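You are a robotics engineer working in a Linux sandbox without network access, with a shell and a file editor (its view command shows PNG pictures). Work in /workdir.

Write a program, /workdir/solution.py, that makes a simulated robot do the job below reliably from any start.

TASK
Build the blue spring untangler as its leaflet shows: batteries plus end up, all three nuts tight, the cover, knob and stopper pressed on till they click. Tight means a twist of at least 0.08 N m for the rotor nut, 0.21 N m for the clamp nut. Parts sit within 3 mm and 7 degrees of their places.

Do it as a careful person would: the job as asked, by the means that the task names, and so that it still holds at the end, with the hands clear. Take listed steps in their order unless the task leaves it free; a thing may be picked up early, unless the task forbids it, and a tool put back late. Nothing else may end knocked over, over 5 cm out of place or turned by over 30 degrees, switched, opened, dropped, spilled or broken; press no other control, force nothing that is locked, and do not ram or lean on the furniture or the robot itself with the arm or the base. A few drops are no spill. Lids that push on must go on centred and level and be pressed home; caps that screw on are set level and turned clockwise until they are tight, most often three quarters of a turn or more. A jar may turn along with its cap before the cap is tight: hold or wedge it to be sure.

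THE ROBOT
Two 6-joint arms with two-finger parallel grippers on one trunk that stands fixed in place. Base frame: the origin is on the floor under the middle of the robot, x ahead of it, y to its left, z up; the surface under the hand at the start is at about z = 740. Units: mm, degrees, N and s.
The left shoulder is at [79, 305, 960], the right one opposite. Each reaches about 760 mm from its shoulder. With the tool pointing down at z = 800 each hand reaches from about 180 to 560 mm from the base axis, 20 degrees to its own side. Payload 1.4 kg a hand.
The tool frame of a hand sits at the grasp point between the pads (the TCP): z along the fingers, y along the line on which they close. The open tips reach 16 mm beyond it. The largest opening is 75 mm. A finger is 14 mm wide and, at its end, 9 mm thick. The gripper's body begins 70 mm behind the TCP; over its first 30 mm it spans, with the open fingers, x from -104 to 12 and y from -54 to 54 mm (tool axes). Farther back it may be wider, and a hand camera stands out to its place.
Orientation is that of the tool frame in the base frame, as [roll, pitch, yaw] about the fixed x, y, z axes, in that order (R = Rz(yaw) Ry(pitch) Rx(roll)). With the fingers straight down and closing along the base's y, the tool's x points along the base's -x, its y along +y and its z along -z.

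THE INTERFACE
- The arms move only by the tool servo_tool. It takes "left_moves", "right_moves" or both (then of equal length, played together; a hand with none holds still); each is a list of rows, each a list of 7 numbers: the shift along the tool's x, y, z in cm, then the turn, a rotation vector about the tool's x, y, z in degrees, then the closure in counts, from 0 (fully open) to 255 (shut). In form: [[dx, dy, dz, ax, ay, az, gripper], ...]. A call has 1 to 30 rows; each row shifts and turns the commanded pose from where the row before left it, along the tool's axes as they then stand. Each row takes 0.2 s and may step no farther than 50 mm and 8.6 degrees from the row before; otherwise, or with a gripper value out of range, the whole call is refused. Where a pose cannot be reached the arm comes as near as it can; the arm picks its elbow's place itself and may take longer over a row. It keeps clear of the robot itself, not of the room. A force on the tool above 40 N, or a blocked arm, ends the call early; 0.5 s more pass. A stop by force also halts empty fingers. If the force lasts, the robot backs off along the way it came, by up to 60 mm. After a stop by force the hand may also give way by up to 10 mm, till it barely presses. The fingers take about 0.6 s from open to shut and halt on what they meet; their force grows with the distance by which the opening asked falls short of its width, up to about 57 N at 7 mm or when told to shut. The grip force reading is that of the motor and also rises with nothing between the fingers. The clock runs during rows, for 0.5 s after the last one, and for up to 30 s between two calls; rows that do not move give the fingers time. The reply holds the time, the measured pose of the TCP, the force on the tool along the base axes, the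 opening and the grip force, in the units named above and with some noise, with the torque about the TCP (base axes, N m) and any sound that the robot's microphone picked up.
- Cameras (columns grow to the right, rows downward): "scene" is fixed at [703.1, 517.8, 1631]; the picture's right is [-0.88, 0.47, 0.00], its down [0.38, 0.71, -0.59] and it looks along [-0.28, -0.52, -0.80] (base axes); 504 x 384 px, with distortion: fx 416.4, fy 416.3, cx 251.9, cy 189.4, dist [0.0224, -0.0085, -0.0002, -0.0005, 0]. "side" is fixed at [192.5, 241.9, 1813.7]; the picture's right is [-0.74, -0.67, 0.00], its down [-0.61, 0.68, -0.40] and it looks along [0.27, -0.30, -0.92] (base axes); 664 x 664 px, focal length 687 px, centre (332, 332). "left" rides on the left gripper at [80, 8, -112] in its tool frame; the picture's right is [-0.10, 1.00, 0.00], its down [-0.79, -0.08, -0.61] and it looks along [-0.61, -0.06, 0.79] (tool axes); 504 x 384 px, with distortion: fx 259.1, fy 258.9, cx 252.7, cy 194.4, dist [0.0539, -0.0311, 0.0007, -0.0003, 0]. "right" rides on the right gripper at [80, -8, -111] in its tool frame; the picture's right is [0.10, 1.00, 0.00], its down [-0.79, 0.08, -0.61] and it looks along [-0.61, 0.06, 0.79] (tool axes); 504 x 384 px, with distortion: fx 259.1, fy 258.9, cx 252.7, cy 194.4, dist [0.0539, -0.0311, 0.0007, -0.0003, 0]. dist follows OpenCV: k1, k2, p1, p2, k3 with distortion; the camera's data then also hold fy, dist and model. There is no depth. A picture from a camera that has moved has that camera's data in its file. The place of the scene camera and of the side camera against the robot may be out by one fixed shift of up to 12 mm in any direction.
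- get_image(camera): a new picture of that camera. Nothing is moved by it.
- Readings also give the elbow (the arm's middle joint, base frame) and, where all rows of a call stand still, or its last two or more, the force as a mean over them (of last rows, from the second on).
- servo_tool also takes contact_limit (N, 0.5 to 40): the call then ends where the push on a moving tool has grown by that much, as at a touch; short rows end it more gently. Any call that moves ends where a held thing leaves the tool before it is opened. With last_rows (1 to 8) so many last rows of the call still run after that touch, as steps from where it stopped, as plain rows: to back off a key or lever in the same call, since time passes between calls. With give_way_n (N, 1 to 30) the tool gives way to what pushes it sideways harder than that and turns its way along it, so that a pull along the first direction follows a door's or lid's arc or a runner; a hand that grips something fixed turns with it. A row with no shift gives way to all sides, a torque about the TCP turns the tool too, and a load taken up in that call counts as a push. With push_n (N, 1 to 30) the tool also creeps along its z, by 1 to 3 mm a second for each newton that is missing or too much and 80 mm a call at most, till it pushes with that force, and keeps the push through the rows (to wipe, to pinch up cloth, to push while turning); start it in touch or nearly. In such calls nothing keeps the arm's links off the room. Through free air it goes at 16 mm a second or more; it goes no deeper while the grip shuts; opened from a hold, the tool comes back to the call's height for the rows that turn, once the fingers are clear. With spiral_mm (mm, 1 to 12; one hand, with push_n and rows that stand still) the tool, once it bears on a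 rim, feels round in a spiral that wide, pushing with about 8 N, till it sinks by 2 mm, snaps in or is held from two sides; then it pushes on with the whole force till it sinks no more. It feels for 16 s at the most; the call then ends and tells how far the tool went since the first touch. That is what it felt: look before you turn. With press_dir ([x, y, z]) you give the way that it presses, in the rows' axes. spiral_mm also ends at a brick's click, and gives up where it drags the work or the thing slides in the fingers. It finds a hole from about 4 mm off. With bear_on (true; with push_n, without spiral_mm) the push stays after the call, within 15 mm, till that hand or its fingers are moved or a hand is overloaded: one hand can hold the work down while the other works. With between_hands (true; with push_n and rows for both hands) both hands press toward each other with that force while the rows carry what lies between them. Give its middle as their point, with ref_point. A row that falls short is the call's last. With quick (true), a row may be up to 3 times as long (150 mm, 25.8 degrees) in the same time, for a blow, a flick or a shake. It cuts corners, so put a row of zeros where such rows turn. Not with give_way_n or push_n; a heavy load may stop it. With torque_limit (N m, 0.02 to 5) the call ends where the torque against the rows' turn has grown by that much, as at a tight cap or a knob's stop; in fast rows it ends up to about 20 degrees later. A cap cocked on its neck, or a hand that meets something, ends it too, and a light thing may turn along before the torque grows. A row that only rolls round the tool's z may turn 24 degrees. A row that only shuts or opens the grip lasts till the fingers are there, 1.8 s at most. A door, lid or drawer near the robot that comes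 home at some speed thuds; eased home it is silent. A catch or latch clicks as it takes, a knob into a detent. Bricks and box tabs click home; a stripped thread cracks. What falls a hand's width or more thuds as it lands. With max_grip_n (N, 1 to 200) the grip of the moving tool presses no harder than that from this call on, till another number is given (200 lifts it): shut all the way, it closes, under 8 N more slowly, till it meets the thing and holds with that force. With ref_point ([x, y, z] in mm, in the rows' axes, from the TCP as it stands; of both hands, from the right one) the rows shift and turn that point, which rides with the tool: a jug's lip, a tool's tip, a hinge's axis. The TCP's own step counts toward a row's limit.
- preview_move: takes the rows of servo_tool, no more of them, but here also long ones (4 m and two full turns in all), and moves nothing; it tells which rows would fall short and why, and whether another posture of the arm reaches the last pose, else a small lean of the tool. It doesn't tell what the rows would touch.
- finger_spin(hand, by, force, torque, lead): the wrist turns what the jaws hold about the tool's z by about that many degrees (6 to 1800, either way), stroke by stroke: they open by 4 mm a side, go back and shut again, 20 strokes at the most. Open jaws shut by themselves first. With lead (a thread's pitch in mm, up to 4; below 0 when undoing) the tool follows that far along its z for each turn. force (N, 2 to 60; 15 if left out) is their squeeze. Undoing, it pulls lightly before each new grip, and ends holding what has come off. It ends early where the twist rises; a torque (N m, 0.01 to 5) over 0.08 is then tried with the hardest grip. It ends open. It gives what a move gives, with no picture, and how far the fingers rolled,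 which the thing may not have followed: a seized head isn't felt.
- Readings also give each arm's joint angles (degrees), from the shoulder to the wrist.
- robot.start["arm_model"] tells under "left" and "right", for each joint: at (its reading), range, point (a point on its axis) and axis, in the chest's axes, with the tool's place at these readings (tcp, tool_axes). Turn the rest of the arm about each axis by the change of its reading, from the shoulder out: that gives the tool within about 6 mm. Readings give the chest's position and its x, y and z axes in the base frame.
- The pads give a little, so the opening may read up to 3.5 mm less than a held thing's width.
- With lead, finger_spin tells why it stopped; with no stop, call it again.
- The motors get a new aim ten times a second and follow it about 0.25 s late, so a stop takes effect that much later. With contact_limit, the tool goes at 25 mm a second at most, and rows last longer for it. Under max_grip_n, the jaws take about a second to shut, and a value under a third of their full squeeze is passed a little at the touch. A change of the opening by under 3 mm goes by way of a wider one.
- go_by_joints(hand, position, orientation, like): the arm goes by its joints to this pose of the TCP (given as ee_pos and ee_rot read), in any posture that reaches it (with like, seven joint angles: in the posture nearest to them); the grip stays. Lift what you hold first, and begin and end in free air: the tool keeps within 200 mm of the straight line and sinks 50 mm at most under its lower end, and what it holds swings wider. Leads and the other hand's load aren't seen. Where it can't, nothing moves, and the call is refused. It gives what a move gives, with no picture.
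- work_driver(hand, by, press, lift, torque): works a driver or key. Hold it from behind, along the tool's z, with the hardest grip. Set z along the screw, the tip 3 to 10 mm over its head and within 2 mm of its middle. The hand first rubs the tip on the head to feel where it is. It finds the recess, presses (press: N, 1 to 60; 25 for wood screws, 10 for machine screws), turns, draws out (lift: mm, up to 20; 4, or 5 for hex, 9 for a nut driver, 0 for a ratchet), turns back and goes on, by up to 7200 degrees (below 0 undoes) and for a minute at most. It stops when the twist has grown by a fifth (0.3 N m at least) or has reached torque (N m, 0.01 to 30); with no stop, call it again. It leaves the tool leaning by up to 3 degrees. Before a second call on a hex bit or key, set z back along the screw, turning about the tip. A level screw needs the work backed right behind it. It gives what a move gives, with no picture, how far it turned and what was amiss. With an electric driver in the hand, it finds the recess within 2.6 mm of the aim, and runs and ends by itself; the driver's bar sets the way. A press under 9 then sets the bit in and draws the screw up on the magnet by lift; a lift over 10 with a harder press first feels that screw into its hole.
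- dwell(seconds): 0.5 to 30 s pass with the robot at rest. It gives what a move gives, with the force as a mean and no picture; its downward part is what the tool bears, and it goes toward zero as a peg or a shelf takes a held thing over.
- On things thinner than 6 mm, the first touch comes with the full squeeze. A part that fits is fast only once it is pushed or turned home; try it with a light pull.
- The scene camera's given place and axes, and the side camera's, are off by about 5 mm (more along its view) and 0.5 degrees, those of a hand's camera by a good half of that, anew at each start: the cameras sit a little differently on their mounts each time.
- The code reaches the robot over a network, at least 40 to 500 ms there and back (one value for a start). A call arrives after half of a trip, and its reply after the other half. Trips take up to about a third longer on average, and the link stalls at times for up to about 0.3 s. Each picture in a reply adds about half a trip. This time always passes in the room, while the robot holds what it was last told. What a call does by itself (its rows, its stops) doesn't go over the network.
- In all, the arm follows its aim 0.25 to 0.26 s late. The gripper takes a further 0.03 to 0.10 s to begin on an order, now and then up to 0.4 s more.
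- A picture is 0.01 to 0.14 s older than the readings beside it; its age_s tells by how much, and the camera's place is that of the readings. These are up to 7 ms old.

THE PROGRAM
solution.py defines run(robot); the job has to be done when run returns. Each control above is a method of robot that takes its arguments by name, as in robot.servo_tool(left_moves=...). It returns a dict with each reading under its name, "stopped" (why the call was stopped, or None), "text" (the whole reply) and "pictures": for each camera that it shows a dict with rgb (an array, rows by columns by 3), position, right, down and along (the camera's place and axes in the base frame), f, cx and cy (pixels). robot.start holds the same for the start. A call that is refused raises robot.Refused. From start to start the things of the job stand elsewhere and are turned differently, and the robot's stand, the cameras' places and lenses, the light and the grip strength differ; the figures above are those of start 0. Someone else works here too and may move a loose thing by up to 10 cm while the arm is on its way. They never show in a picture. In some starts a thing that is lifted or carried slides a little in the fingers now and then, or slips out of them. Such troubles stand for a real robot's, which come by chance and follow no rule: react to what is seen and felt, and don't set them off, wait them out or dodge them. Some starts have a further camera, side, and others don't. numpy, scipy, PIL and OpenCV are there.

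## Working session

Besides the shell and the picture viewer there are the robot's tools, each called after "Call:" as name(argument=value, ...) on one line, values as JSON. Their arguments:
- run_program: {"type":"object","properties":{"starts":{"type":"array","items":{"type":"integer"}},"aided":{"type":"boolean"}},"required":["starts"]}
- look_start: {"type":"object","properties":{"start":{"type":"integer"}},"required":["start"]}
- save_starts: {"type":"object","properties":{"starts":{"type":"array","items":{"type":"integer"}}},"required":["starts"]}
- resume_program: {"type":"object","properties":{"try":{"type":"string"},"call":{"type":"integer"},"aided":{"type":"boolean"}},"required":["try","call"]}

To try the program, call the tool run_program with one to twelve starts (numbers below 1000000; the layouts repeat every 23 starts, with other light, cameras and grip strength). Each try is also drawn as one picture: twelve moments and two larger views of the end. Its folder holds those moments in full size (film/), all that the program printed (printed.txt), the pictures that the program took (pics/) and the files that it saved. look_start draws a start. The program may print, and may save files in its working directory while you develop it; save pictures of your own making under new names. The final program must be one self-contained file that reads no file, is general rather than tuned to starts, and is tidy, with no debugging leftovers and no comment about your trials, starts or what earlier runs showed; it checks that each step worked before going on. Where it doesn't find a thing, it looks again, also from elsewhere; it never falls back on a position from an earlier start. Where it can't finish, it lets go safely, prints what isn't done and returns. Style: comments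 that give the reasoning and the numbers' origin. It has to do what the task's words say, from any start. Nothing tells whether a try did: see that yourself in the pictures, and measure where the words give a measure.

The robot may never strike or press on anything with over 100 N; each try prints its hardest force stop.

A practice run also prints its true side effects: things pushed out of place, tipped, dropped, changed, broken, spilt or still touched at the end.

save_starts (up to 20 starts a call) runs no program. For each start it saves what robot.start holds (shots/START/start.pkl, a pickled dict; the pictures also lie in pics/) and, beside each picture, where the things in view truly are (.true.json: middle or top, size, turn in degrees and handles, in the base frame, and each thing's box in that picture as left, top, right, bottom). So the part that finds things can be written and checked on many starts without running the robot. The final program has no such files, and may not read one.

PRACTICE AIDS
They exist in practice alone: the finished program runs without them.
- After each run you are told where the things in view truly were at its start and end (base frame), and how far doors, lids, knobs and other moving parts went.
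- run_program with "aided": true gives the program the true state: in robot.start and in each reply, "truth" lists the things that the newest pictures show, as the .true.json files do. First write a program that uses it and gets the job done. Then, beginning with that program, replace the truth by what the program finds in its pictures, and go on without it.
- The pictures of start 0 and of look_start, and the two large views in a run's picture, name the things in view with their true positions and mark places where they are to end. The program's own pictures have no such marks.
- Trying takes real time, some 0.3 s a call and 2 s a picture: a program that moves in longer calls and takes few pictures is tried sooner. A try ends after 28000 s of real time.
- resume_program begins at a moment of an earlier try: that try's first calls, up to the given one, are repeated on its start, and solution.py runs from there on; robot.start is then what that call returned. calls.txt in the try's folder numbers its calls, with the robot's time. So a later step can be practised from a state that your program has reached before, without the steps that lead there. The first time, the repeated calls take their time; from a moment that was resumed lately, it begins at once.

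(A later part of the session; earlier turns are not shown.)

```bash
cd /workdir; for s in 36 33 26; do echo == $s; grep "prove" runs/012_start$s/log.txt | sed -e 's/  */ /g' | cut -c1-120 | awk '$4!="" {print}' | awk 'NR<=24 || NR%4==0' | head -36; done
```

```text
== 36
 20 58s prove rotor nut 0.81 [-117.1 -108.3 7.1] lean 0.0 yaw 1.4 | err [-0.7 -0.8 -1.9] true tilt 0 yaw -140
 20 58s prove clamp nut 0.86 [-196.4 -49.3 -0.4] lean 0.3 yaw 11.6 | err [-1. -0.7 -0. ] true tilt 0 yaw 113
 20 58s prove battery cover 0.77 [-110.1 206.6 -0.3] lean 0.8 yaw 69.2 | err [ 0.2 0.9 -0.6] true tilt 0 yaw 69
 20 58s prove chute 0.42 [ 23.3 -114.7 8.4] lean 69.0 yaw -120.0 | err [ 241.6 -253.8 -0.7] true tilt 0 yaw 124
 20 58s prove rotor 0.76 [-149.3 291.2 0.2] lean 0.6 yaw 160.4 | err [ 1.1 -0.4 0.1] true tilt 0 yaw -19
 20 58s prove cup 0.77 [ 69.8 240.7 0.7] lean 0.3 yaw -79.7 | err [ 1.2 1.1 -0.1] true tilt 0 yaw -80
 20 58s prove speed knob 0.45 [114.2 311.3 -3.4] lean 0.0 yaw 0.5 | err [160.6 -49.2 -3.8] true tilt 0 yaw 123
 20 58s prove speed knob 0.53 [118.9 294. 10.3] lean 89.9 yaw 150.0 | err [157.7 -62.3 1.3] true tilt 0 yaw 123
 20 58s prove spacer 0.82 [118.7 319.1 -0.5] lean 0.1 yaw 0.1 | err [ 1.1 2.6 -0.6] true tilt 0 yaw 25
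 20 58s prove battery 0.73 [ 8.5 197.1 -0.1] lean 0.3 yaw 0.0 | err [-1. 0.5 -0.1] true tilt 0 yaw 73
 20 58s prove clamp nut 0.54 [-192.7 367.2 16.7] lean 179.9 yaw 179.3 | err [-1.3 9.7 0.3] true tilt 0 yaw -90
 20 58s prove drum 0.82 [ -5.7 -228.3 -0.5] lean 0.3 yaw 17.7 | err [ 3.8 -4.9 -0.7] true tilt 0 yaw 18
 20 58s prove plate 0.79 [ 14.6 -121.9 -0. ] lean 0.4 yaw -85.7 | err [-1. -0.4 0.4] true tilt 0 yaw 94
 20 58s prove clamp nut 0.52 [ 42.9 -87.1 16.3] lean 90.0 yaw -34.3 | err [233.6 -45.6 8.3] true tilt 0 yaw 113
 20 58s prove peg 0.76 [ -4.1 -128.7 -0. ] lean 0.1 yaw 0.0 | err [ 9.3 -12.2 -9. ] true tilt 2 yaw -159
 20 58s prove peg 0.82 [ 61.6 -210.9 -0.4] lean 0.0 yaw -0.3 | err [ 1. -2.4 -0.4] true tilt 0 yaw 149
 20 58s prove hopper 0.76 [ -97.4 -316.2 -0. ] lean 0.0 yaw -0.8 | err [-1. -1.7 -0.3] true tilt 0 yaw 26
 22 74s prove clamp nut 0.75 [-192. 359.6 0.3] lean 0.1 yaw 1.2 | err [-0.6 2.1 0.6] true tilt 0 yaw -90
 22 74s prove stopper 0.54 [-79. 285.1 -0. ] lean 0.4 yaw 0.6
 22 74s prove speed knob 0.82 [-45.2 362.2 -0.1] lean 0.0 yaw 0.5 | err [ 1.2 1.7 -0.4] true tilt 0 yaw 123
 22 74s prove battery 0.80 [ 36.4 339. -0.2] lean 0.1 yaw 1.1 | err [ 2.7 1.5 -0.2] true tilt 0 yaw -84
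 24 80s prove stopper 0.57 [-82.2 286.9 2.8] lean 0.7 yaw 0.5
 26 86s prove stopper 0.56 [-81.5 286.1 2.4] lean 0.6 yaw -0.4
 28 93s prove chute 0.57 [ 53.5 -129. 28.4] lean 179.9 yaw -94.5 | err [ 282.9 -274.5 0.7] true tilt 0 yaw 124
 42 132s prove stopper 0.62 [-81.7 286.4 2.6] lean 0.4 yaw 1.7
 58 179s prove stopper 0.62 [-81.8 286.6 2. ] lean 0.4 yaw -0.3
 74 233s prove stopper 0.62 [-82. 286.3 1.7] lean 0.1 yaw 0.8
 86 273s prove stopper 0.64 [-82.3 286.5 2. ] lean 0.4 yaw 1.0
== 33
 19 48s prove rotor nut 0.85 [-181.3 -26. -0.6] lean 0.1 yaw 0.5 | err [ 0.1 -0.5 -0.6] true tilt 0 yaw -19
 19 48s prove battery cover 0.84 [-189.6 65.5 0.5] lean 0.9 yaw 121.7 | err [0.7 0.9 0.2] true tilt 0 yaw 122
 19 48s prove plate 0.78 [ 33.3 -144.9 0.5] lean 0.3 yaw 90.2 | err [-1.3 -1.4 1. ] true tilt 0 yaw 90
 19 48s prove clamp nut 0.81 [-184.5 139.6 0.3] lean 0.2 yaw -14.6 | err [0.9 1.1 0.6] true tilt 0 yaw 74
 19 48s prove chute 0.43 [-119.8 279.4 27.7] lean 179.9 yaw 84.2 | err [-42.4 581.9 -0. ] true tilt 0 yaw 8
 19 48s prove speed knob 0.89 [-41.2 274.3 -0.3] lean 0.1 yaw -1.0 | err [ 0.2 2.8 -0.7] true tilt 0 yaw -35
 19 48s prove hopper 0.45 [ -22.7 -116.4 15.2] lean 68.5 yaw 136.8 | err [-5.3 6.4 4.9] true tilt 68 yaw 152
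 19 48s prove peg 0.53 [ -57.9 -112.8 -1. ] lean 0.0 yaw -1.1 | err [ 13.5 -28.3 -1. ] true tilt 0 yaw 168
 19 48s prove cup 0.75 [-133.7 207.6 0.4] lean 0.5 yaw -94.8 | err [-1.3 0.9 -0.4] true tilt 0 yaw 85
 19 48s prove peg 0.45 [ -62.4 -102.3 -0.5] lean 0.0 yaw -1.1 | err [ 9. -17.8 -0.4] true tilt 0 yaw 168
 19 48s prove clamp nut 0.82 [-241.7 -116. 0.5] lean 0.1 yaw -3.4 | err [2.7 5.5 0.9] true tilt 0 yaw -47
 19 48s prove rotor 0.83 [-125.3 284.4 0.1] lean 0.2 yaw 123.2 | err [-1.9 0.9 -0. ] true tilt 0 yaw -56
 19 48s prove peg 0.89 [-71.8 -84.7 -0.7] lean 0.2 yaw -0.1 | err [-0.4 -0.3 -0.7] true tilt 0 yaw 168
 19 48s prove battery 0.85 [ 22.4 227.6 -0.1] lean 0.2 yaw -0.3 | err [-0.2 1. -0.1] true tilt 0 yaw 54
 19 48s prove chute 0.82 [ -76.2 -306. -0.1] lean 1.2 yaw 8.9 | err [ 1.2 -3.8 -0.4] true tilt 0 yaw 8
 19 48s prove battery 0.81 [ 56.5 288.3 0. ] lean 0.1 yaw -0.1 | err [-1.1 1.8 0. ] true tilt 0 yaw -9
 19 48s prove drum 0.85 [ 110.1 -235.2 59. ] lean 179.9 yaw 80.1 | err [-0.5 -4.7 -0.8] true tilt 0 yaw 141
 19 48s prove peg 0.45 [215.2 172.9 4.4] lean 90.0 yaw -100.8 | err [296.7 269.9 -11.6] true tilt 0 yaw 168
 23 71s prove peg 0.81 [ 76.1 -346.5 -0.1] lean 0.2 yaw 0.5 | err [-2.5 -6. -0. ] true tilt 0 yaw -22
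 27 78s prove stopper 0.73 [-196.4 225.1 -0.2] lean 0.3 yaw 0.9
 27 78s prove spacer 0.82 [-227.2 315.8 1. ] lean 0.7 yaw -1.0 | err [-2.9 2.3 0.9] true tilt 0 yaw 26
 41 112s prove hopper 0.64 [ -18.9 -123.2 12.4] lean 68.6 yaw 141.5 | err [-2.6 -1.6 2. ] true tilt 68 yaw 152
 44 124s prove hopper 0.65 [ -17.8 -123.1 12.4] lean 68.8 yaw 140.7 | err [-1.3 -1.3 1.9] true tilt 68 yaw 152
 52 144s prove hopper 0.65 [ -18.4 -124.2 12. ] lean 68.9 yaw 140.4 | err [-1.9 -2.3 1.5] true tilt 68 yaw 152
== 26
 20 53s prove rotor nut 0.75 [-189.4 -68.5 -0.6] lean 0.4 yaw -0.6 | err [ 0.1 -1. -0.6] true tilt 0 yaw 61
 20 53s prove clamp nut 0.80 [ 90.3 -13.3 0. ] lean 0.3 yaw 3.7 | err [-0.3 0.2 0.4] true tilt 0 yaw 157
 20 53s prove cup 0.67 [-76.4 176. 2. ] lean 0.1 yaw -176.0 | err [-1. -0.5 1.2] true tilt 0 yaw -176
 20 53s prove battery cover 0.73 [ 71.1 199.4 -2.6] lean 0.3 yaw 51.8 | err [ 0.5 2.8 -2.9] true tilt 0 yaw 52
 20 53s prove spacer 0.69 [-20.1 209.2 -0.3] lean 0.0 yaw -0.6 | err [-0.7 0.7 -0.4] true tilt 0 yaw 85
 20 53s prove peg 0.90 [-167.9 83.7 0.1] lean 0.3 yaw 0.1 | err [-0.5 -0.8 0.2] true tilt 0 yaw -84
 20 53s prove clamp nut 0.70 [-223.3 178. -0.7] lean 0.0 yaw -0.6 | err [-0.9 0.5 -0.3] true tilt 0 yaw 22
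 20 53s prove speed knob 0.45 [ 68.7 -118.9 -4. ] lean 0.0 yaw -1.3 | err [ -72.9 -442.4 -4.4] true tilt 0 yaw -73
 20 53s prove battery 0.70 [ 28.7 293.2 -1.6] lean 0.5 yaw 3.9 | err [-0.9 3.4 -1.6] true tilt 0 yaw -145
 20 53s prove speed knob 0.78 [141.3 325. -0.1] lean 0.0 yaw 2.0 | err [-0.3 1.6 -0.5] true tilt 0 yaw -73
 20 53s prove plate 0.81 [ 19.1 -244. -0. ] lean 0.6 yaw 172.5 | err [-3.5 2.6 0.4] true tilt 0 yaw -7
 20 53s prove drum 0.69 [ 59. -140.4 -3.4] lean 0.5 yaw -86.8 | err [ 1.6 -8.2 -3.6] true tilt 0 yaw -85
 22 74s prove hopper 0.72 [ 0. -351. 0.5] lean 0.4 yaw -5.2 | err [ 0.5 -4.6 0.3] true tilt 0 yaw -179
 24 79s prove rotor 0.81 [-11.6 352.6 -0.1] lean 0.6 yaw 144.8 | err [-0.1 -2.9 -0.2] true tilt 0 yaw 145
 24 79s prove battery 0.48 [191.3 299.2 0.3] lean 0.2 yaw 0.8 | err [-0.3 -2.3 0.3] true tilt 0 yaw 174
 26 84s prove battery 0.61 [189.5 301.7 2.2] lean 0.5 yaw -1.5 | err [-2. 0.4 2.2] true tilt 0 yaw 174
 28 92s prove battery 0.64 [189.9 300.9 3.2] lean 0.4 yaw -3.4 | err [-1.8 -0.4 3.2] true tilt 0 yaw 174
 30 98s prove stopper 0.74 [-210.8 352.4 -0.1] lean 0.2 yaw 0.1
 32 103s prove chute 0.60 [-246.9 -208.6 0.6] lean 0.7 yaw -134.9 | err [-2.6 -3.2 0.4] true tilt 0 yaw -135
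 32 103s prove peg 0.79 [-199.6 -297.4 -0.1] lean 0.3 yaw -0.5 | err [-1.2 -1.9 -0.1] true tilt 0 yaw 154
 34 107s prove chute 0.63 [-246.7 -207.3 2.3] lean 0.5 yaw -134.6 | err [-2.4 -1.9 2. ] true tilt 0 yaw -135
 36 114s prove chute 0.64 [-246.8 -207.7 2.5] lean 0.6 yaw -134.9 | err [-2.4 -2.3 2.2] true tilt 0 yaw -135
 38 120s prove chute 0.47 [219.1 -82.1 8. ] lean 68.2 yaw -120.9 | err [452.6 129.9 -0.9] true tilt 0 yaw -135
 42 130s prove chute 0.45 [ 118.1 -129.9 2.3] lean 70.3 yaw -97.2 | err [375.3 74. -7.1] true tilt 0 yaw -135
```

```bash
cd /workdir && ls && wc -l src/*.py dev/*.py
```

```text
basefits.pkl
basefits2.pkl
basefits3.pkl
build.sh
c1.py
closeups.pkl
colours.pkl
d1.py
d2.py
d3.py
dev
f1.py
f2.py
f3.py
fitbase.py
fitbase2.py
hand0.py
handfit.pkl
layouts.pkl
lg.sh
p1.py
p2.py
partfits.pkl
partfits_old.pkl
parts0.py
pics
rp.py
runs
s1.py
s2.py
s3.py
s4.py
s5.py
s6.py
s7.py
s8.py
sh.py
shots
solution.py
src
start0
sv.py
t1.py
t10.py
t11.py
t12.py
t13.py
t14.py
t15.py
t16.py
t17.py
t18.py
t19.py
t2.py
t20.py
t3.py
t4.py
t5.py
t6.py
t7.py
t8.pkl
t8.py
t9.py
v
v1.py
v2.py
v3.py
views006.pkl
   173 src/1_geometry.py
   266 src/2_shapes.py
   201 src/3_vision.py
   225 src/4_arms.py
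   381 src/5_planner.py
   244 src/6_workshop.py
   276 src/7_finding.py
   235 src/8_job.py
    14 dev/dbg.py
    29 dev/ex1.py
    55 dev/ex2.py
    53 dev/ex3.py
    50 dev/ex4.py
   110 dev/hooks.py
    57 dev/kin.py
    16 dev/run1.py
    26 dev/run2.py
    20 dev/shape.py
   283 dev/vis.py
  2714 total
```

```bash
cd /workdir && cat src/1_geometry.py src/2_shapes.py
```

```text
"""Build the spring untangler with two soft arms, guided by the two hand cameras.

The arms read their own pose some millimetres and degrees wrong, while the parts fit with about half a
millimetre to spare. So whatever matters is measured in pictures: shapes of the base, the parts and the
fingers are laid on the edges that a camera sees, and one Kalman filter keeps what that tells about the
arms and the part in hand. One hand works; the other looks on from the side, which gives the depth that
the working hand's camera lacks. Units: mm, degrees, N. Poses are 4 x 4 matrices in the robot's base frame.
"""
import copy
import math

import cv2
import numpy as np
from scipy.spatial import cKDTree
from scipy.spatial.transform import Rotation

TABLE = 740.0


class Setback(Exception):
    """Something did not go as planned; the step is to be taken up anew from what can be seen."""


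class Hopeless(Exception):
    """The job can't be finished."""


# ---------------------------------------------------------------- poses

def spin(axis, degrees):
    a, i, j = np.radians(degrees), (axis + 1) % 3, (axis + 2) % 3
    T = np.zeros(np.shape(a) + (4, 4))
    T[..., axis, axis] = T[..., 3, 3] = 1
    T[..., i, i] = T[..., j, j] = np.cos(a)
    T[..., j, i], T[..., i, j] = np.sin(a), -np.sin(a)
    return T


def Rx(degrees):
    return spin(0, degrees)


def Ry(degrees):
    return spin(1, degrees)


def Rz(degrees):
    return spin(2, degrees)


def shift(x, y, z):
    return pose(np.eye(3), (x, y, z))


def up(z):
    return shift(0, 0, z)


def pose(R, p):
    T = np.eye(4)
    T[:3, :3], T[:3, 3] = R, p
    return T


def inv(T):
    return pose(T[:3, :3].T, -T[:3, :3].T @ T[:3, 3])


def move(T, P):
    return np.asarray(P) @ T[:3, :3].T + T[:3, 3]


def twist(x):
    """Pose from a shift (mm) and a rotation vector (rad)."""
    return pose(cv2.Rodrigues(np.array(x[3:], float))[0], x[:3])


def untwist(T):
    return np.concatenate([T[:3, 3], cv2.Rodrigues(T[:3, :3])[0][:, 0]])


def adjoint(T):
    """Takes a twist from the frame T to the frame that T is given in."""
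    R = T[:3, :3]
    return np.block([[R, np.cross(T[:3, 3], R.T).T], [np.zeros((3, 3)), R]])


def spread(mm, degrees):
    """Covariance of a twist whose six errors are independent."""
    return np.diag(np.r_[np.ones(3) * mm, np.radians(np.ones(3) * degrees)] ** 2)


def norm(v):
    return np.linalg.norm(v, axis=-1)


def unit(v):
    return v / (norm(v)[..., None] + 1e-12)


def wrap(degrees, period=360):
    return (degrees + period / 2) % period - period / 2


def bearing(v):
    return math.degrees(math.atan2(v[1], v[0]))


def lean(T):
    """Angle between the pose's z and the vertical."""
    return math.degrees(math.acos(np.clip(T[2, 2], -1, 1)))


# ---------------------------------------------------------------- the arm's links
# Lengths and ranges are those of robot.start["arm_model"]. The six joints that move are, in this order:
# shoulder yaw, shoulder pitch, elbow, wrist pitch, wrist side tilt, roll.

DOWN = Ry(180)
UPPER_ARM, FOREARM = 264.0, math.hypot(245, 60)
STRAIGHT = math.degrees(math.atan2(60, 245))
LOWEST = np.array([-148, -88, STRAIGHT, -88, -88, -118])
HIGHEST = np.array([148, 118, 175, 88, 88, 118])
AXES = (2, 1, 1, 1, 0, 2)
LINKS = (np.eye(4), shift(20, 0, 0), up(264) @ Ry(-90), shift(245, 0, 60) @ Ry(-90), up(-74), np.eye(4))
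TOOL = shift(-44, 0, -166.3) @ DOWN


def shoulder(side):
    """side is 1 for the left arm and -1 for the right."""
    return np.array([60.0, 300.0 * side, 960.0])


def chain(side, q):
    """Frames of the six joints and of the tool."""
    frames = [shift(*shoulder(side))]
    for link, axis, angle in zip(LINKS, AXES, q):
        frames.append(frames[-1] @ link @ spin(axis, angle))
    return frames[1:] + [frames[-1] @ TOOL]


def forward(side, q):
    return chain(side, q)[-1]


def backward(side, T):
    """Joint angles (elbow up) for one tool pose or a stack of them; NaN where the arm is too short."""
    F = T @ inv(TOOL)
    W = F[..., :3, 3] - shoulder(side)
    yaw = np.degrees(np.arctan2(W[..., 1], W[..., 0]))
    M = Rz(-yaw) @ F
    pitch = np.arctan2(M[..., 0, 2], M[..., 2, 2])
    r, z = norm(W[..., :2]) - 20 + 74 * np.sin(pitch), W[..., 2] + 74 * np.cos(pitch)
    c = (r * r + z * z - UPPER_ARM ** 2 - FOREARM ** 2) / (2 * UPPER_ARM * FOREARM)
    bend = np.arccos(np.where(np.abs(c) <= 1, c, np.nan))
    upper = np.degrees(np.arctan2(r, z) - np.arctan2(FOREARM * np.sin(bend), UPPER_ARM + FOREARM * c))
    elbow = np.degrees(bend) + STRAIGHT
    return np.stack([yaw, upper, elbow, 180 + np.degrees(pitch) - upper - elbow,
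                     -np.degrees(np.arcsin(np.clip(M[..., 1, 2], -1, 1))),
                     np.degrees(np.arctan2(M[..., 1, 0], M[..., 1, 1]))], -1)


def jacobian(side, q, point):
    """Shift of a point that rides with the tool (mm) and turn of the tool (rad) per radian of each joint."""
    frames = chain(side, q)
    axes = np.array([F[:3, axis] for F, axis in zip(frames, AXES)])
    return np.vstack([np.cross(axes, point - np.array(frames)[:6, :3, 3]).T, axes.T])


def strain(q):
    """Cost of a posture: infinite beyond the joints' ends, and rising near them and as the elbow straightens."""
    room = np.minimum(q - LOWEST, HIGHEST - q)
    cost = ((np.maximum([12, 12, 45, 12, 25, 25] - room, 0) / [6, 6, 15, 6, 12, 12]) ** 2).sum(-1)
    return np.where((room > [3, 3, 9, 3, 3, 3]).all(-1), cost + (q[..., 4] / 60) ** 2, np.inf)


# ---------------------------------------------------------------- meshes

class Mesh:
    """Triangles (for what hides what), edges (for what shows in a picture) and points (for what is in the way).

    A piece is (corners, triangles) or (corners, triangles, tone); tone is its brightness against the
    other pieces: 0 where that can't be told, as on bright steel, and -1 where only the outline is known.
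    """

    def __init__(self, *pieces):
        first = np.cumsum([0] + [len(p[0]) for p in pieces])
        self.V = np.vstack([p[0] for p in pieces])
        F = np.vstack([p[1] + n for p, n in zip(pieces, first)])
        tone = np.concatenate([np.full(len(p[1]), p[2] if len(p) > 2 else 1.0) for p in pieces])
        N = np.cross(self.V[F[:, 1]] - self.V[F[:, 0]], self.V[F[:, 2]] - self.V[F[:, 0]])
        real = norm(N) > 1e-6
        self.F, self.N, self.tone, self.stuff = F[real], unit(N[real]), tone[real], np.zeros(real.sum(), int)
        sides = {}
        for k, (a, b, c) in enumerate(self.F.tolist()):
            for pair in ((a, b), (b, c), (c, a)):
                sides.setdefault(tuple(sorted(pair)), []).append(k)
        E = np.array([pair + tuple(faces) for pair, faces in sides.items() if len(faces) == 2])
        bend = (self.N[E[:, 2]] * self.N[E[:, 3]]).sum(1)
        self.E, self.crease = E[bend < 0.99995], bend[bend < 0.99995] < 0.6

    def at(self, T):
        other = copy.copy(self)
        other.V, other.N = move(T, self.V), self.N @ T[:3, :3].T
        return other

    def __add__(self, other):
        both, v, f = copy.copy(self), len(self.V), len(self.F)
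        for name, offset in dict(V=0, F=v, N=0, tone=0, stuff=self.stuff.max() + 1, E=[v, v, f, f]).items():
            setattr(both, name, np.concatenate([getattr(self, name), getattr(other, name) + offset]))
        both.crease = np.concatenate([self.crease, other.crease])
        return both

    def points(self, step):
        """Points on the surface about step apart; corners and edges come first, so thinning keeps them."""
        A, B = self.V[self.E[:, 0]], self.V[self.E[:, 1]]
        tri, rng = self.V[self.F], np.random.default_rng(0)
        area = norm(np.cross(tri[:, 1] - tri[:, 0], tri[:, 2] - tri[:, 0])) / 2
        e = rng.choice(len(A), int(3 * norm(B - A).sum() / step), p=norm(B - A) / norm(B - A).sum())
        f = rng.choice(len(tri), int(4 * area.sum() / step ** 2), p=area / area.sum())
        P = np.vstack([self.V, A[e] + (B - A)[e] * rng.random((len(e), 1)),
                       np.einsum('ni,nij->nj', rng.dirichlet([1, 1, 1], len(f)), tri[f])])
        return P[np.unique(np.floor(P / step) @ [1, 1e3, 1e6], return_index=True)[1]]


def loft(rings, closed=True, tube=False):
    """Skin over rings that run anticlockwise, from the bottom up the outside."""
    m, n, F = len(rings), len(rings[0]), []
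    for i in range(m if tube else m - 1):
        for j in range(n if closed else n - 1):
            a, b, c, d = i * n + j, i * n + (j + 1) % n, (i + 1) % m * n + (j + 1) % n, (i + 1) % m * n + j
            F += [(a, b, c), (a, c, d)]
    if not tube:
        for j in range(1, n - 1):
            F += [(0, j + 1, j), ((m - 1) * n, (m - 1) * n + j, (m - 1) * n + j + 1)]
    elif not closed:
        for i in range(1, m - 1):
            F += [(0, i * n, (i + 1) * n), (n - 1, (i + 2) * n - 1, (i + 1) * n - 1)]
    return np.vstack(rings).astype(float), np.array(F)


def lathe(profile, at=(0, 0), tube=False, n=32, arc=None):
    """A profile of (radius, height) turned about an upright axis."""
    a = np.radians(np.linspace(*arc, n) if arc else np.arange(n) * 360 / n)
    rings = [np.c_[at[0] + r * np.cos(a), at[1] + r * np.sin(a), np.full(n, z)] for r, z in profile]
    return loft(rings, not arc, tube)


def block(x0, x1, y0, y1, profile, corner=0.0, tube=False):
    """A rectangle swept along a profile of (inset, height), with round corners if asked."""
    rings = []
    for inset, z in profile:
        r = max(corner - inset, 0.05) if corner else 0.0
        rings.append([(x - sx * (inset + r) + r * math.cos(a), y - sy * (inset + r) + r * math.sin(a), z)
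                      for k, (x, y, sx, sy) in enumerate(((x1, y1, 1, 1), (x0, y1, -1, 1),
                                                          (x0, y0, -1, -1), (x1, y0, 1, -1)))
                      for a in (np.radians(90 * k + np.linspace(0, 90, 4)) if corner else [0.0])])
    return loft(rings, True, tube)


def box(x0, x1, y0, y1, z0, z1):
    return block(x0, x1, y0, y1, [(0, z0), (0, z1)])


def soft_box(x0, x1, y0, y1, z0, z1, radius):
    """A box whose upright and upper edges are rounded."""
    top = [(radius * (1 - math.cos(a)), z1 - radius * (1 - math.sin(a))) for a in np.radians([0, 30, 60, 90])]
    return block(x0, x1, y0, y1, [(0, z0)] + top, radius)


def frame(x, y, a, b, z0, z1, wall):
    """A wall round a rectangle of half sides a and b, with a 1 mm lead-in."""
    return block(x - a, x + a, y - b, y + b, [(0, z0), (0, z1), (wall - 1, z1), (wall, z1 - 1), (wall, z0)], tube=True)


def rod(radius, z0, z1, at=(0, 0), n=16):
    return lathe([(radius, z0), (radius, z1 - 0.8), (radius - 0.8, z1)], at, n=n)


def ring(outer, inner, z0, z1, at=(0, 0), n=32, arc=None):
    return lathe([(outer, z0), (outer, z1), (inner + 0.6, z1), (inner, z1 - 0.6), (inner, z0)], at, True, n, arc)


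def hexagon(radius, z0, z1):
    """With blunt corners; flats face along y."""
    a = np.radians([60 * k + d for k in range(6) for d in (-14.5, 0, 14.5)])
    r = radius * np.tile([0.975, 1, 0.975], 6)
    return loft([np.c_[r * np.cos(a), r * np.sin(a), np.full(18, z)] for z in (z0, z1)])


def toned(tone, piece):
    return piece + (tone,)


def placed(T, piece):
    return move(T, piece[0]), piece[1]


# ---------------------------------------------------------------- the kit
# All sizes were measured by fitting these shapes to pictures of the kit. The base's frame lies on the
# table under the rotor's shaft, with x toward the leaflet; a part's frame lies in the middle of its
# underside and is turned like the base's once the part is in.

CELLS, KNOB, CUP, CHUTE, POST, SOCKET = (4.4, 102.3), (-81.5, 94.2), -90.2, -49.0, 45.0, 16.0
DECK, HOUSING = 10.0, 55.9

BASE = Mesh(soft_box(-118, 44.7, -65.8, 132.4, 0, DECK, 1.5),
            soft_box(-59.4, 37.4, -58, 58, DECK, HOUSING, 4.1),
            soft_box(-104.2, -58, 70.2, 119.8, DECK, 28.5, 4.9),
            toned(0, rod(2.6, 28.5, 37.9, KNOB, 12)),
            block(-32.4, 41.2, 81.5, 123.3, [(0, DECK), (0, 35.6), (4.5, 35.6), (4.5, DECK)], tube=True),
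            toned(0.35, frame(*CELLS, 32.3, 16.4, DECK, 42.7, 3.8)),
            toned(0.35, box(2.9, 5.9, 89.8, 115, DECK, 42.2)),
            frame(CUP, 0, 24.7, 26.7, DECK, 14.8, 3.4),
            frame(CHUTE, 0, 8.5, 11.6, HOUSING, 63.2, 3.5),
            toned(0, rod(3.8, HOUSING, 141.9, (0, POST))),
            toned(0, rod(3.8, HOUSING, 141.9, (0, -POST))),
            toned(0, block(-3.8, 3.8, -5.4, 5.4, [(0, HOUSING), (0, 73.7), (1, 74.7)])),
            toned(0, rod(2.8, 74.7, 86.8, n=12)),
            ring(31.9, 27.3, HOUSING, 63.5, n=28, arc=(-150, 150)))

# What else stands on the bench, in the base's frame: the bench top, the stretch of it where the parts
# lie, the parts' wooden tray, and (drawn large) the twine, the spools and the next kit.
BENCH, AREA, TRAY = (-262, 300, -430, 420), (-275, 240, -415, 435), (-193, -59, -250, -106)
TRAY_TOP = 9.0
FURNITURE = Mesh(box(*TRAY, 0, TRAY_TOP + 1), lathe([(58, 0), (58, 60)], (258, 338), n=16),
                 box(230, 320, -520, -205, 0, 90), box(-140, 110, -600, -440, 0, 130))
LEAFLET, LEAFLET_PLACE = Mesh(placed(Ry(22), box(0, 4, -205, 205, 0, 330))), shift(118, 35, 0)


class Kind:
    """A sort of part: its shape, its colour, and how it may be held and may lie.

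    fold: how many turns about z leave it the same (0: all). zone: the heights between which pads find a hold.
    floor: the fingers stay above this. widths: how wide it is for each heading of the hand (degrees from the
    part's x) that finds a hold; one number if all do. rests: how it can lie besides standing.
    flat: how far from its middle a flat side still gives a hold. bare: above this height it is bare metal.
    """

    def __init__(self, name, colour, fold, zone, floor, widths, rests, *pieces, flat=0, bare=99):
        self.name, self.colour, self.fold, self.zone, self.floor, self.flat = name, colour, fold, zone, floor, flat
        self.widths = widths if isinstance(widths, dict) else dict.fromkeys(range(0, 360, 10), widths)
        self.mesh = Mesh(*pieces)
        self.points, self.bare = self.mesh.points(3), bare
        self.height, self.radius = self.mesh.V[:, 2].max(), norm(self.mesh.V[:, :2]).max()
        self.middle = np.array([0, 0, self.height / 2])
        self.rests = [self.resting(R) for R in (np.eye(4),) + rests]

    def painted(self, T):
        """Which faces show the kind's colour; the upright faces of steel mirror the table."""
        return self.mesh.N @ T[2, :3] > 0.5 if self.colour == 'steel' else self.mesh.V[self.mesh.F, 2].min(1) < self.bare

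    def resting(self, R):
        """The part turned by R, with its middle over the origin and its lowest point level with that."""
        x, y, _ = move(R, self.middle)
        return shift(-x, -y, -move(R, self.mesh.V)[:, 2].min()) @ R


def oblong(across_y, across_x):
    return {0: across_y, 90: across_x, 180: across_y, 270: across_x}


SIDE, OVER = Ry(90), Ry(180)
SLOPE = shift(-0.7, 0, 13.2) @ Ry(-6.2)
CELL = Kind('battery', 'green', 0, (33, 47), 35, 25.2, (SIDE, OVER),
            toned(0.5, lathe([(11.8, 0), (12.6, 0.8), (12.6, 37.2)])),
            rod(12.62, 37.2, 48.3, n=32), lathe([(3.2, 48.3), (3.2, 50)], n=12), bare=37)
DIAL = Kind('speed knob', 'yellow', 0, (3, 15.5), 3, 25.6, (SIDE,),
            lathe([(12.7, 0), (12.7, 15.8), (11.2, 17.3)]))
COVER = Kind('battery cover', 'dark', 2, (6, 26), 8, {0: 39.8, 180: 39.8}, (Rx(90),),
             box(-36.5, 36.5, -19.9, 19.9, 0, 27.3), flat=28)
SPACER = Kind('spacer', 'yellow', 0, (1, 9.5), 2, 23.6, (),
              ring(11.7, 7.2, 0, 9.9))
ROTOR = Kind('rotor', 'light', 2, (1, 8.5), 2, 45.5, (),
             lathe([(22.75, 0), (22.75, 8.9)], n=48), toned(0.4, box(-4.1, 4.1, -5.4, 5.4, 8.9, 8.95)),
             ring(7.1, 4.4, 8.9, 15.8, (0, SOCKET), 20), ring(7.1, 4.4, 8.9, 15.8, (0, -SOCKET), 20))
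ROTOR_NUT = Kind('rotor nut', 'steel', 0, (8, 17.5), 8.5, 17.8, (SIDE, OVER),
                 toned(0.7, lathe([(6.3, 0), (6.3, 7.6)], n=20)), ring(8.9, 2.6, 7.6, 18, n=24))
PEG = Kind('peg', 'red', 0, (13, 30), 12, 8.4, (SIDE,),
           lathe([(3.1, 0), (4.15, 1.1), (4.15, 31), (3.1, 32.1)], n=20))
BIN = Kind('cup', 'purple', 2, (16, 35), 14, oblong(46, 42), (SIDE, Rx(90), OVER),
           block(-21, 21, -23, 23, [(0, 0), (0, 36.5), (2.9, 36.5), (2.9, 2)], 5.3, True), box(-18, 18, -20, 20, 0, 2), flat=10)
DRUM = Kind('drum', 'yellow', 1, (38, 58), 38, 54, (OVER,),
            lathe([(27, 0), (27, 59.6), (23.5, 59.6), (23.5, 0)], tube=True, n=48), box(-32, -23.5, -12.5, 12.5, 0, 6.3),
            toned(0, lathe([(27.05, 18.4), (27.05, 35.5), (23.45, 35.5), (23.45, 18.4)], tube=True, n=9, arc=(151, 209))))
SLIDE = Kind('chute', 'steel', 1, (14, 25), 13, oblong(26.3, 44), (Rx(69), Rx(-69), OVER),
             placed(SLOPE, box(-21.5, 21.5, -13.2, -9.8, 0, 12)), placed(SLOPE, box(-21.5, 21.5, 9.8, 13.2, 0, 12)),
             placed(SLOPE, box(-21.5, 21.5, -9.8, 9.8, 0, 1.7)), box(-4.8, 4.8, -8.1, 8.1, 0, 14))
PLATE = Kind('plate', 'light', 2, (1, 8.5), 2, 56, (),
             ring(28, 10, 0, 8.9, n=48), ring(11.2, 4, 0, 8.9, (0, POST), 24), ring(11.2, 4, 0, 8.9, (0, -POST), 24),
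             box(-9.2, 9.2, 24, 39, 0, 8.9), box(-9.2, 9.2, -39, -24, 0, 8.9))
CLAMP_NUT = Kind('clamp nut', 'dark', 6, (5, 16.3), 4, dict.fromkeys(range(0, 360, 60), 26), (Rx(90), OVER),
                 lathe([(9, 0), (9, 4.6)], n=24), hexagon(13.85, 4.6, 16.7),
                 toned(0.3, lathe([(3.85, 16.7), (3.85, 16.75)], n=16)))
HOPPER = Kind('hopper', 'red', 0, (32.5, 41), 26, 46.6, (Ry(69), OVER),
              lathe([(8.2, 0), (9.2, 1), (9.2, 7.2), (13.6, 7.2), (13.6, 8.2), (10.3, 8.3), (23.3, 32.4), (23.3, 41.5),
                     (20, 41.5), (20, 32.4), (6.7, 8.2), (6.7, 0)], tube=True, n=40))
STOPPER = Kind('stopper', 'dark', 0, (8, 20.5), 8.5, 13.6, (),
               lathe([(19.5, 0), (19.5, 4.6)]), lathe([(23.5, 4.6), (23.5, 6.9)], n=48), lathe([(6.8, 6.9), (6.8, 21.1)], n=24))


# ---------------------------------------------------------------- the hand
# A finger's cross sections as the hand's camera shows them: (z, front x, back x, thickness), in the tool's frame.

FINGER = ((-56, 9.7, -77, 22.8), (-35, 6.6, -44.3, 16.9), (-12, 6.9, -26.3, 7), (7, 6.2, -13.3, 4), (16.1, 5.9, -6.8, 2.5))
FINGERS = [Mesh(toned(-1, loft([np.array([(a, s * 0.4, z), (a, s * (0.4 + t), z), (b, s * (0.4 + t / 2), z), (b, s * 0.4, z)])[::s]
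                                for z, a, b, t in FINGER]))) for s in (1, -1)]
PALM = Mesh(box(-104, 12, -56, 56, -100, -56), lathe([(32, -200), (32, -100)], (-44, 0), n=10),
            box(12, 92, -20, 20, -125, -98))
# the forearm and the wrist, drawn large, in the frames of the elbow and the wrist's pitch
LIMBS = {2: Mesh(box(0, 290, -42, 42, 15, 100)), 3: Mesh(box(-50, 50, -55, 55, -110, 40))}
# the robot's own slab under the shoulders, as the fixed cameras show it
SLAB = Mesh(box(100, 184, -435, 435, 838, 884))
# besides the tips, these can be lowest: the fingers' wings, the body and the camera
HAND_CORNERS = np.array([(x, s * y, z) for s in (1, -1) for x, y, z in (
    (-104, 45, -58), (-104, 54, -70), (12, 58, -66), (92, 20, -100), (92, 20, -124))])


def fingers(width):
    return FINGERS[0].at(shift(0, width / 2, 0)) + FINGERS[1].at(shift(0, -width / 2, 0))


def hand_gap(P, width):
    """Distance from the hand to the nearest of the points P (tool frame); the fingers count as 9 mm thick."""
    P = P[(np.abs(P - [-6, 0, -92]) < [130, 95, 140]).all(1)]
    if not len(P):
        return 30.0
    x, y, z = P[:, 0], np.abs(P[:, 1]), P[:, 2]
    thick = np.clip(2 - 0.42 * z, 0, 23) * np.clip(1 - 0.5 * (x - 7) / (0.75 * np.minimum(z, 0) - 26), 0.5, 1)
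    across = np.maximum(width / 2 - y, y - width / 2 - np.maximum(thick, 9))

    def outside(*gaps):
        gaps = np.array(gaps)
        return (norm(np.maximum(gaps, 0).T) + np.minimum(gaps.max(0), 0)).min()

    return min(outside(across, np.maximum(z - 16, -70 - z), np.maximum(x - 7, 0.6 * z - 0.8 * x - 15.2)),
               outside(across, np.maximum(0.96 * z - 0.29 * x + 25.7, -70 - z), np.maximum(x - 7, -104 - x)),
               outside(np.abs(x + 46) - 58, y - 56, np.abs(z + 86) - 20),
               outside(np.hypot(x + 44, y) - 32, np.abs(z + 150) - 50),
               outside(np.abs(x - 52) - 40, y - 20, np.abs(z + 112) - 12))
```

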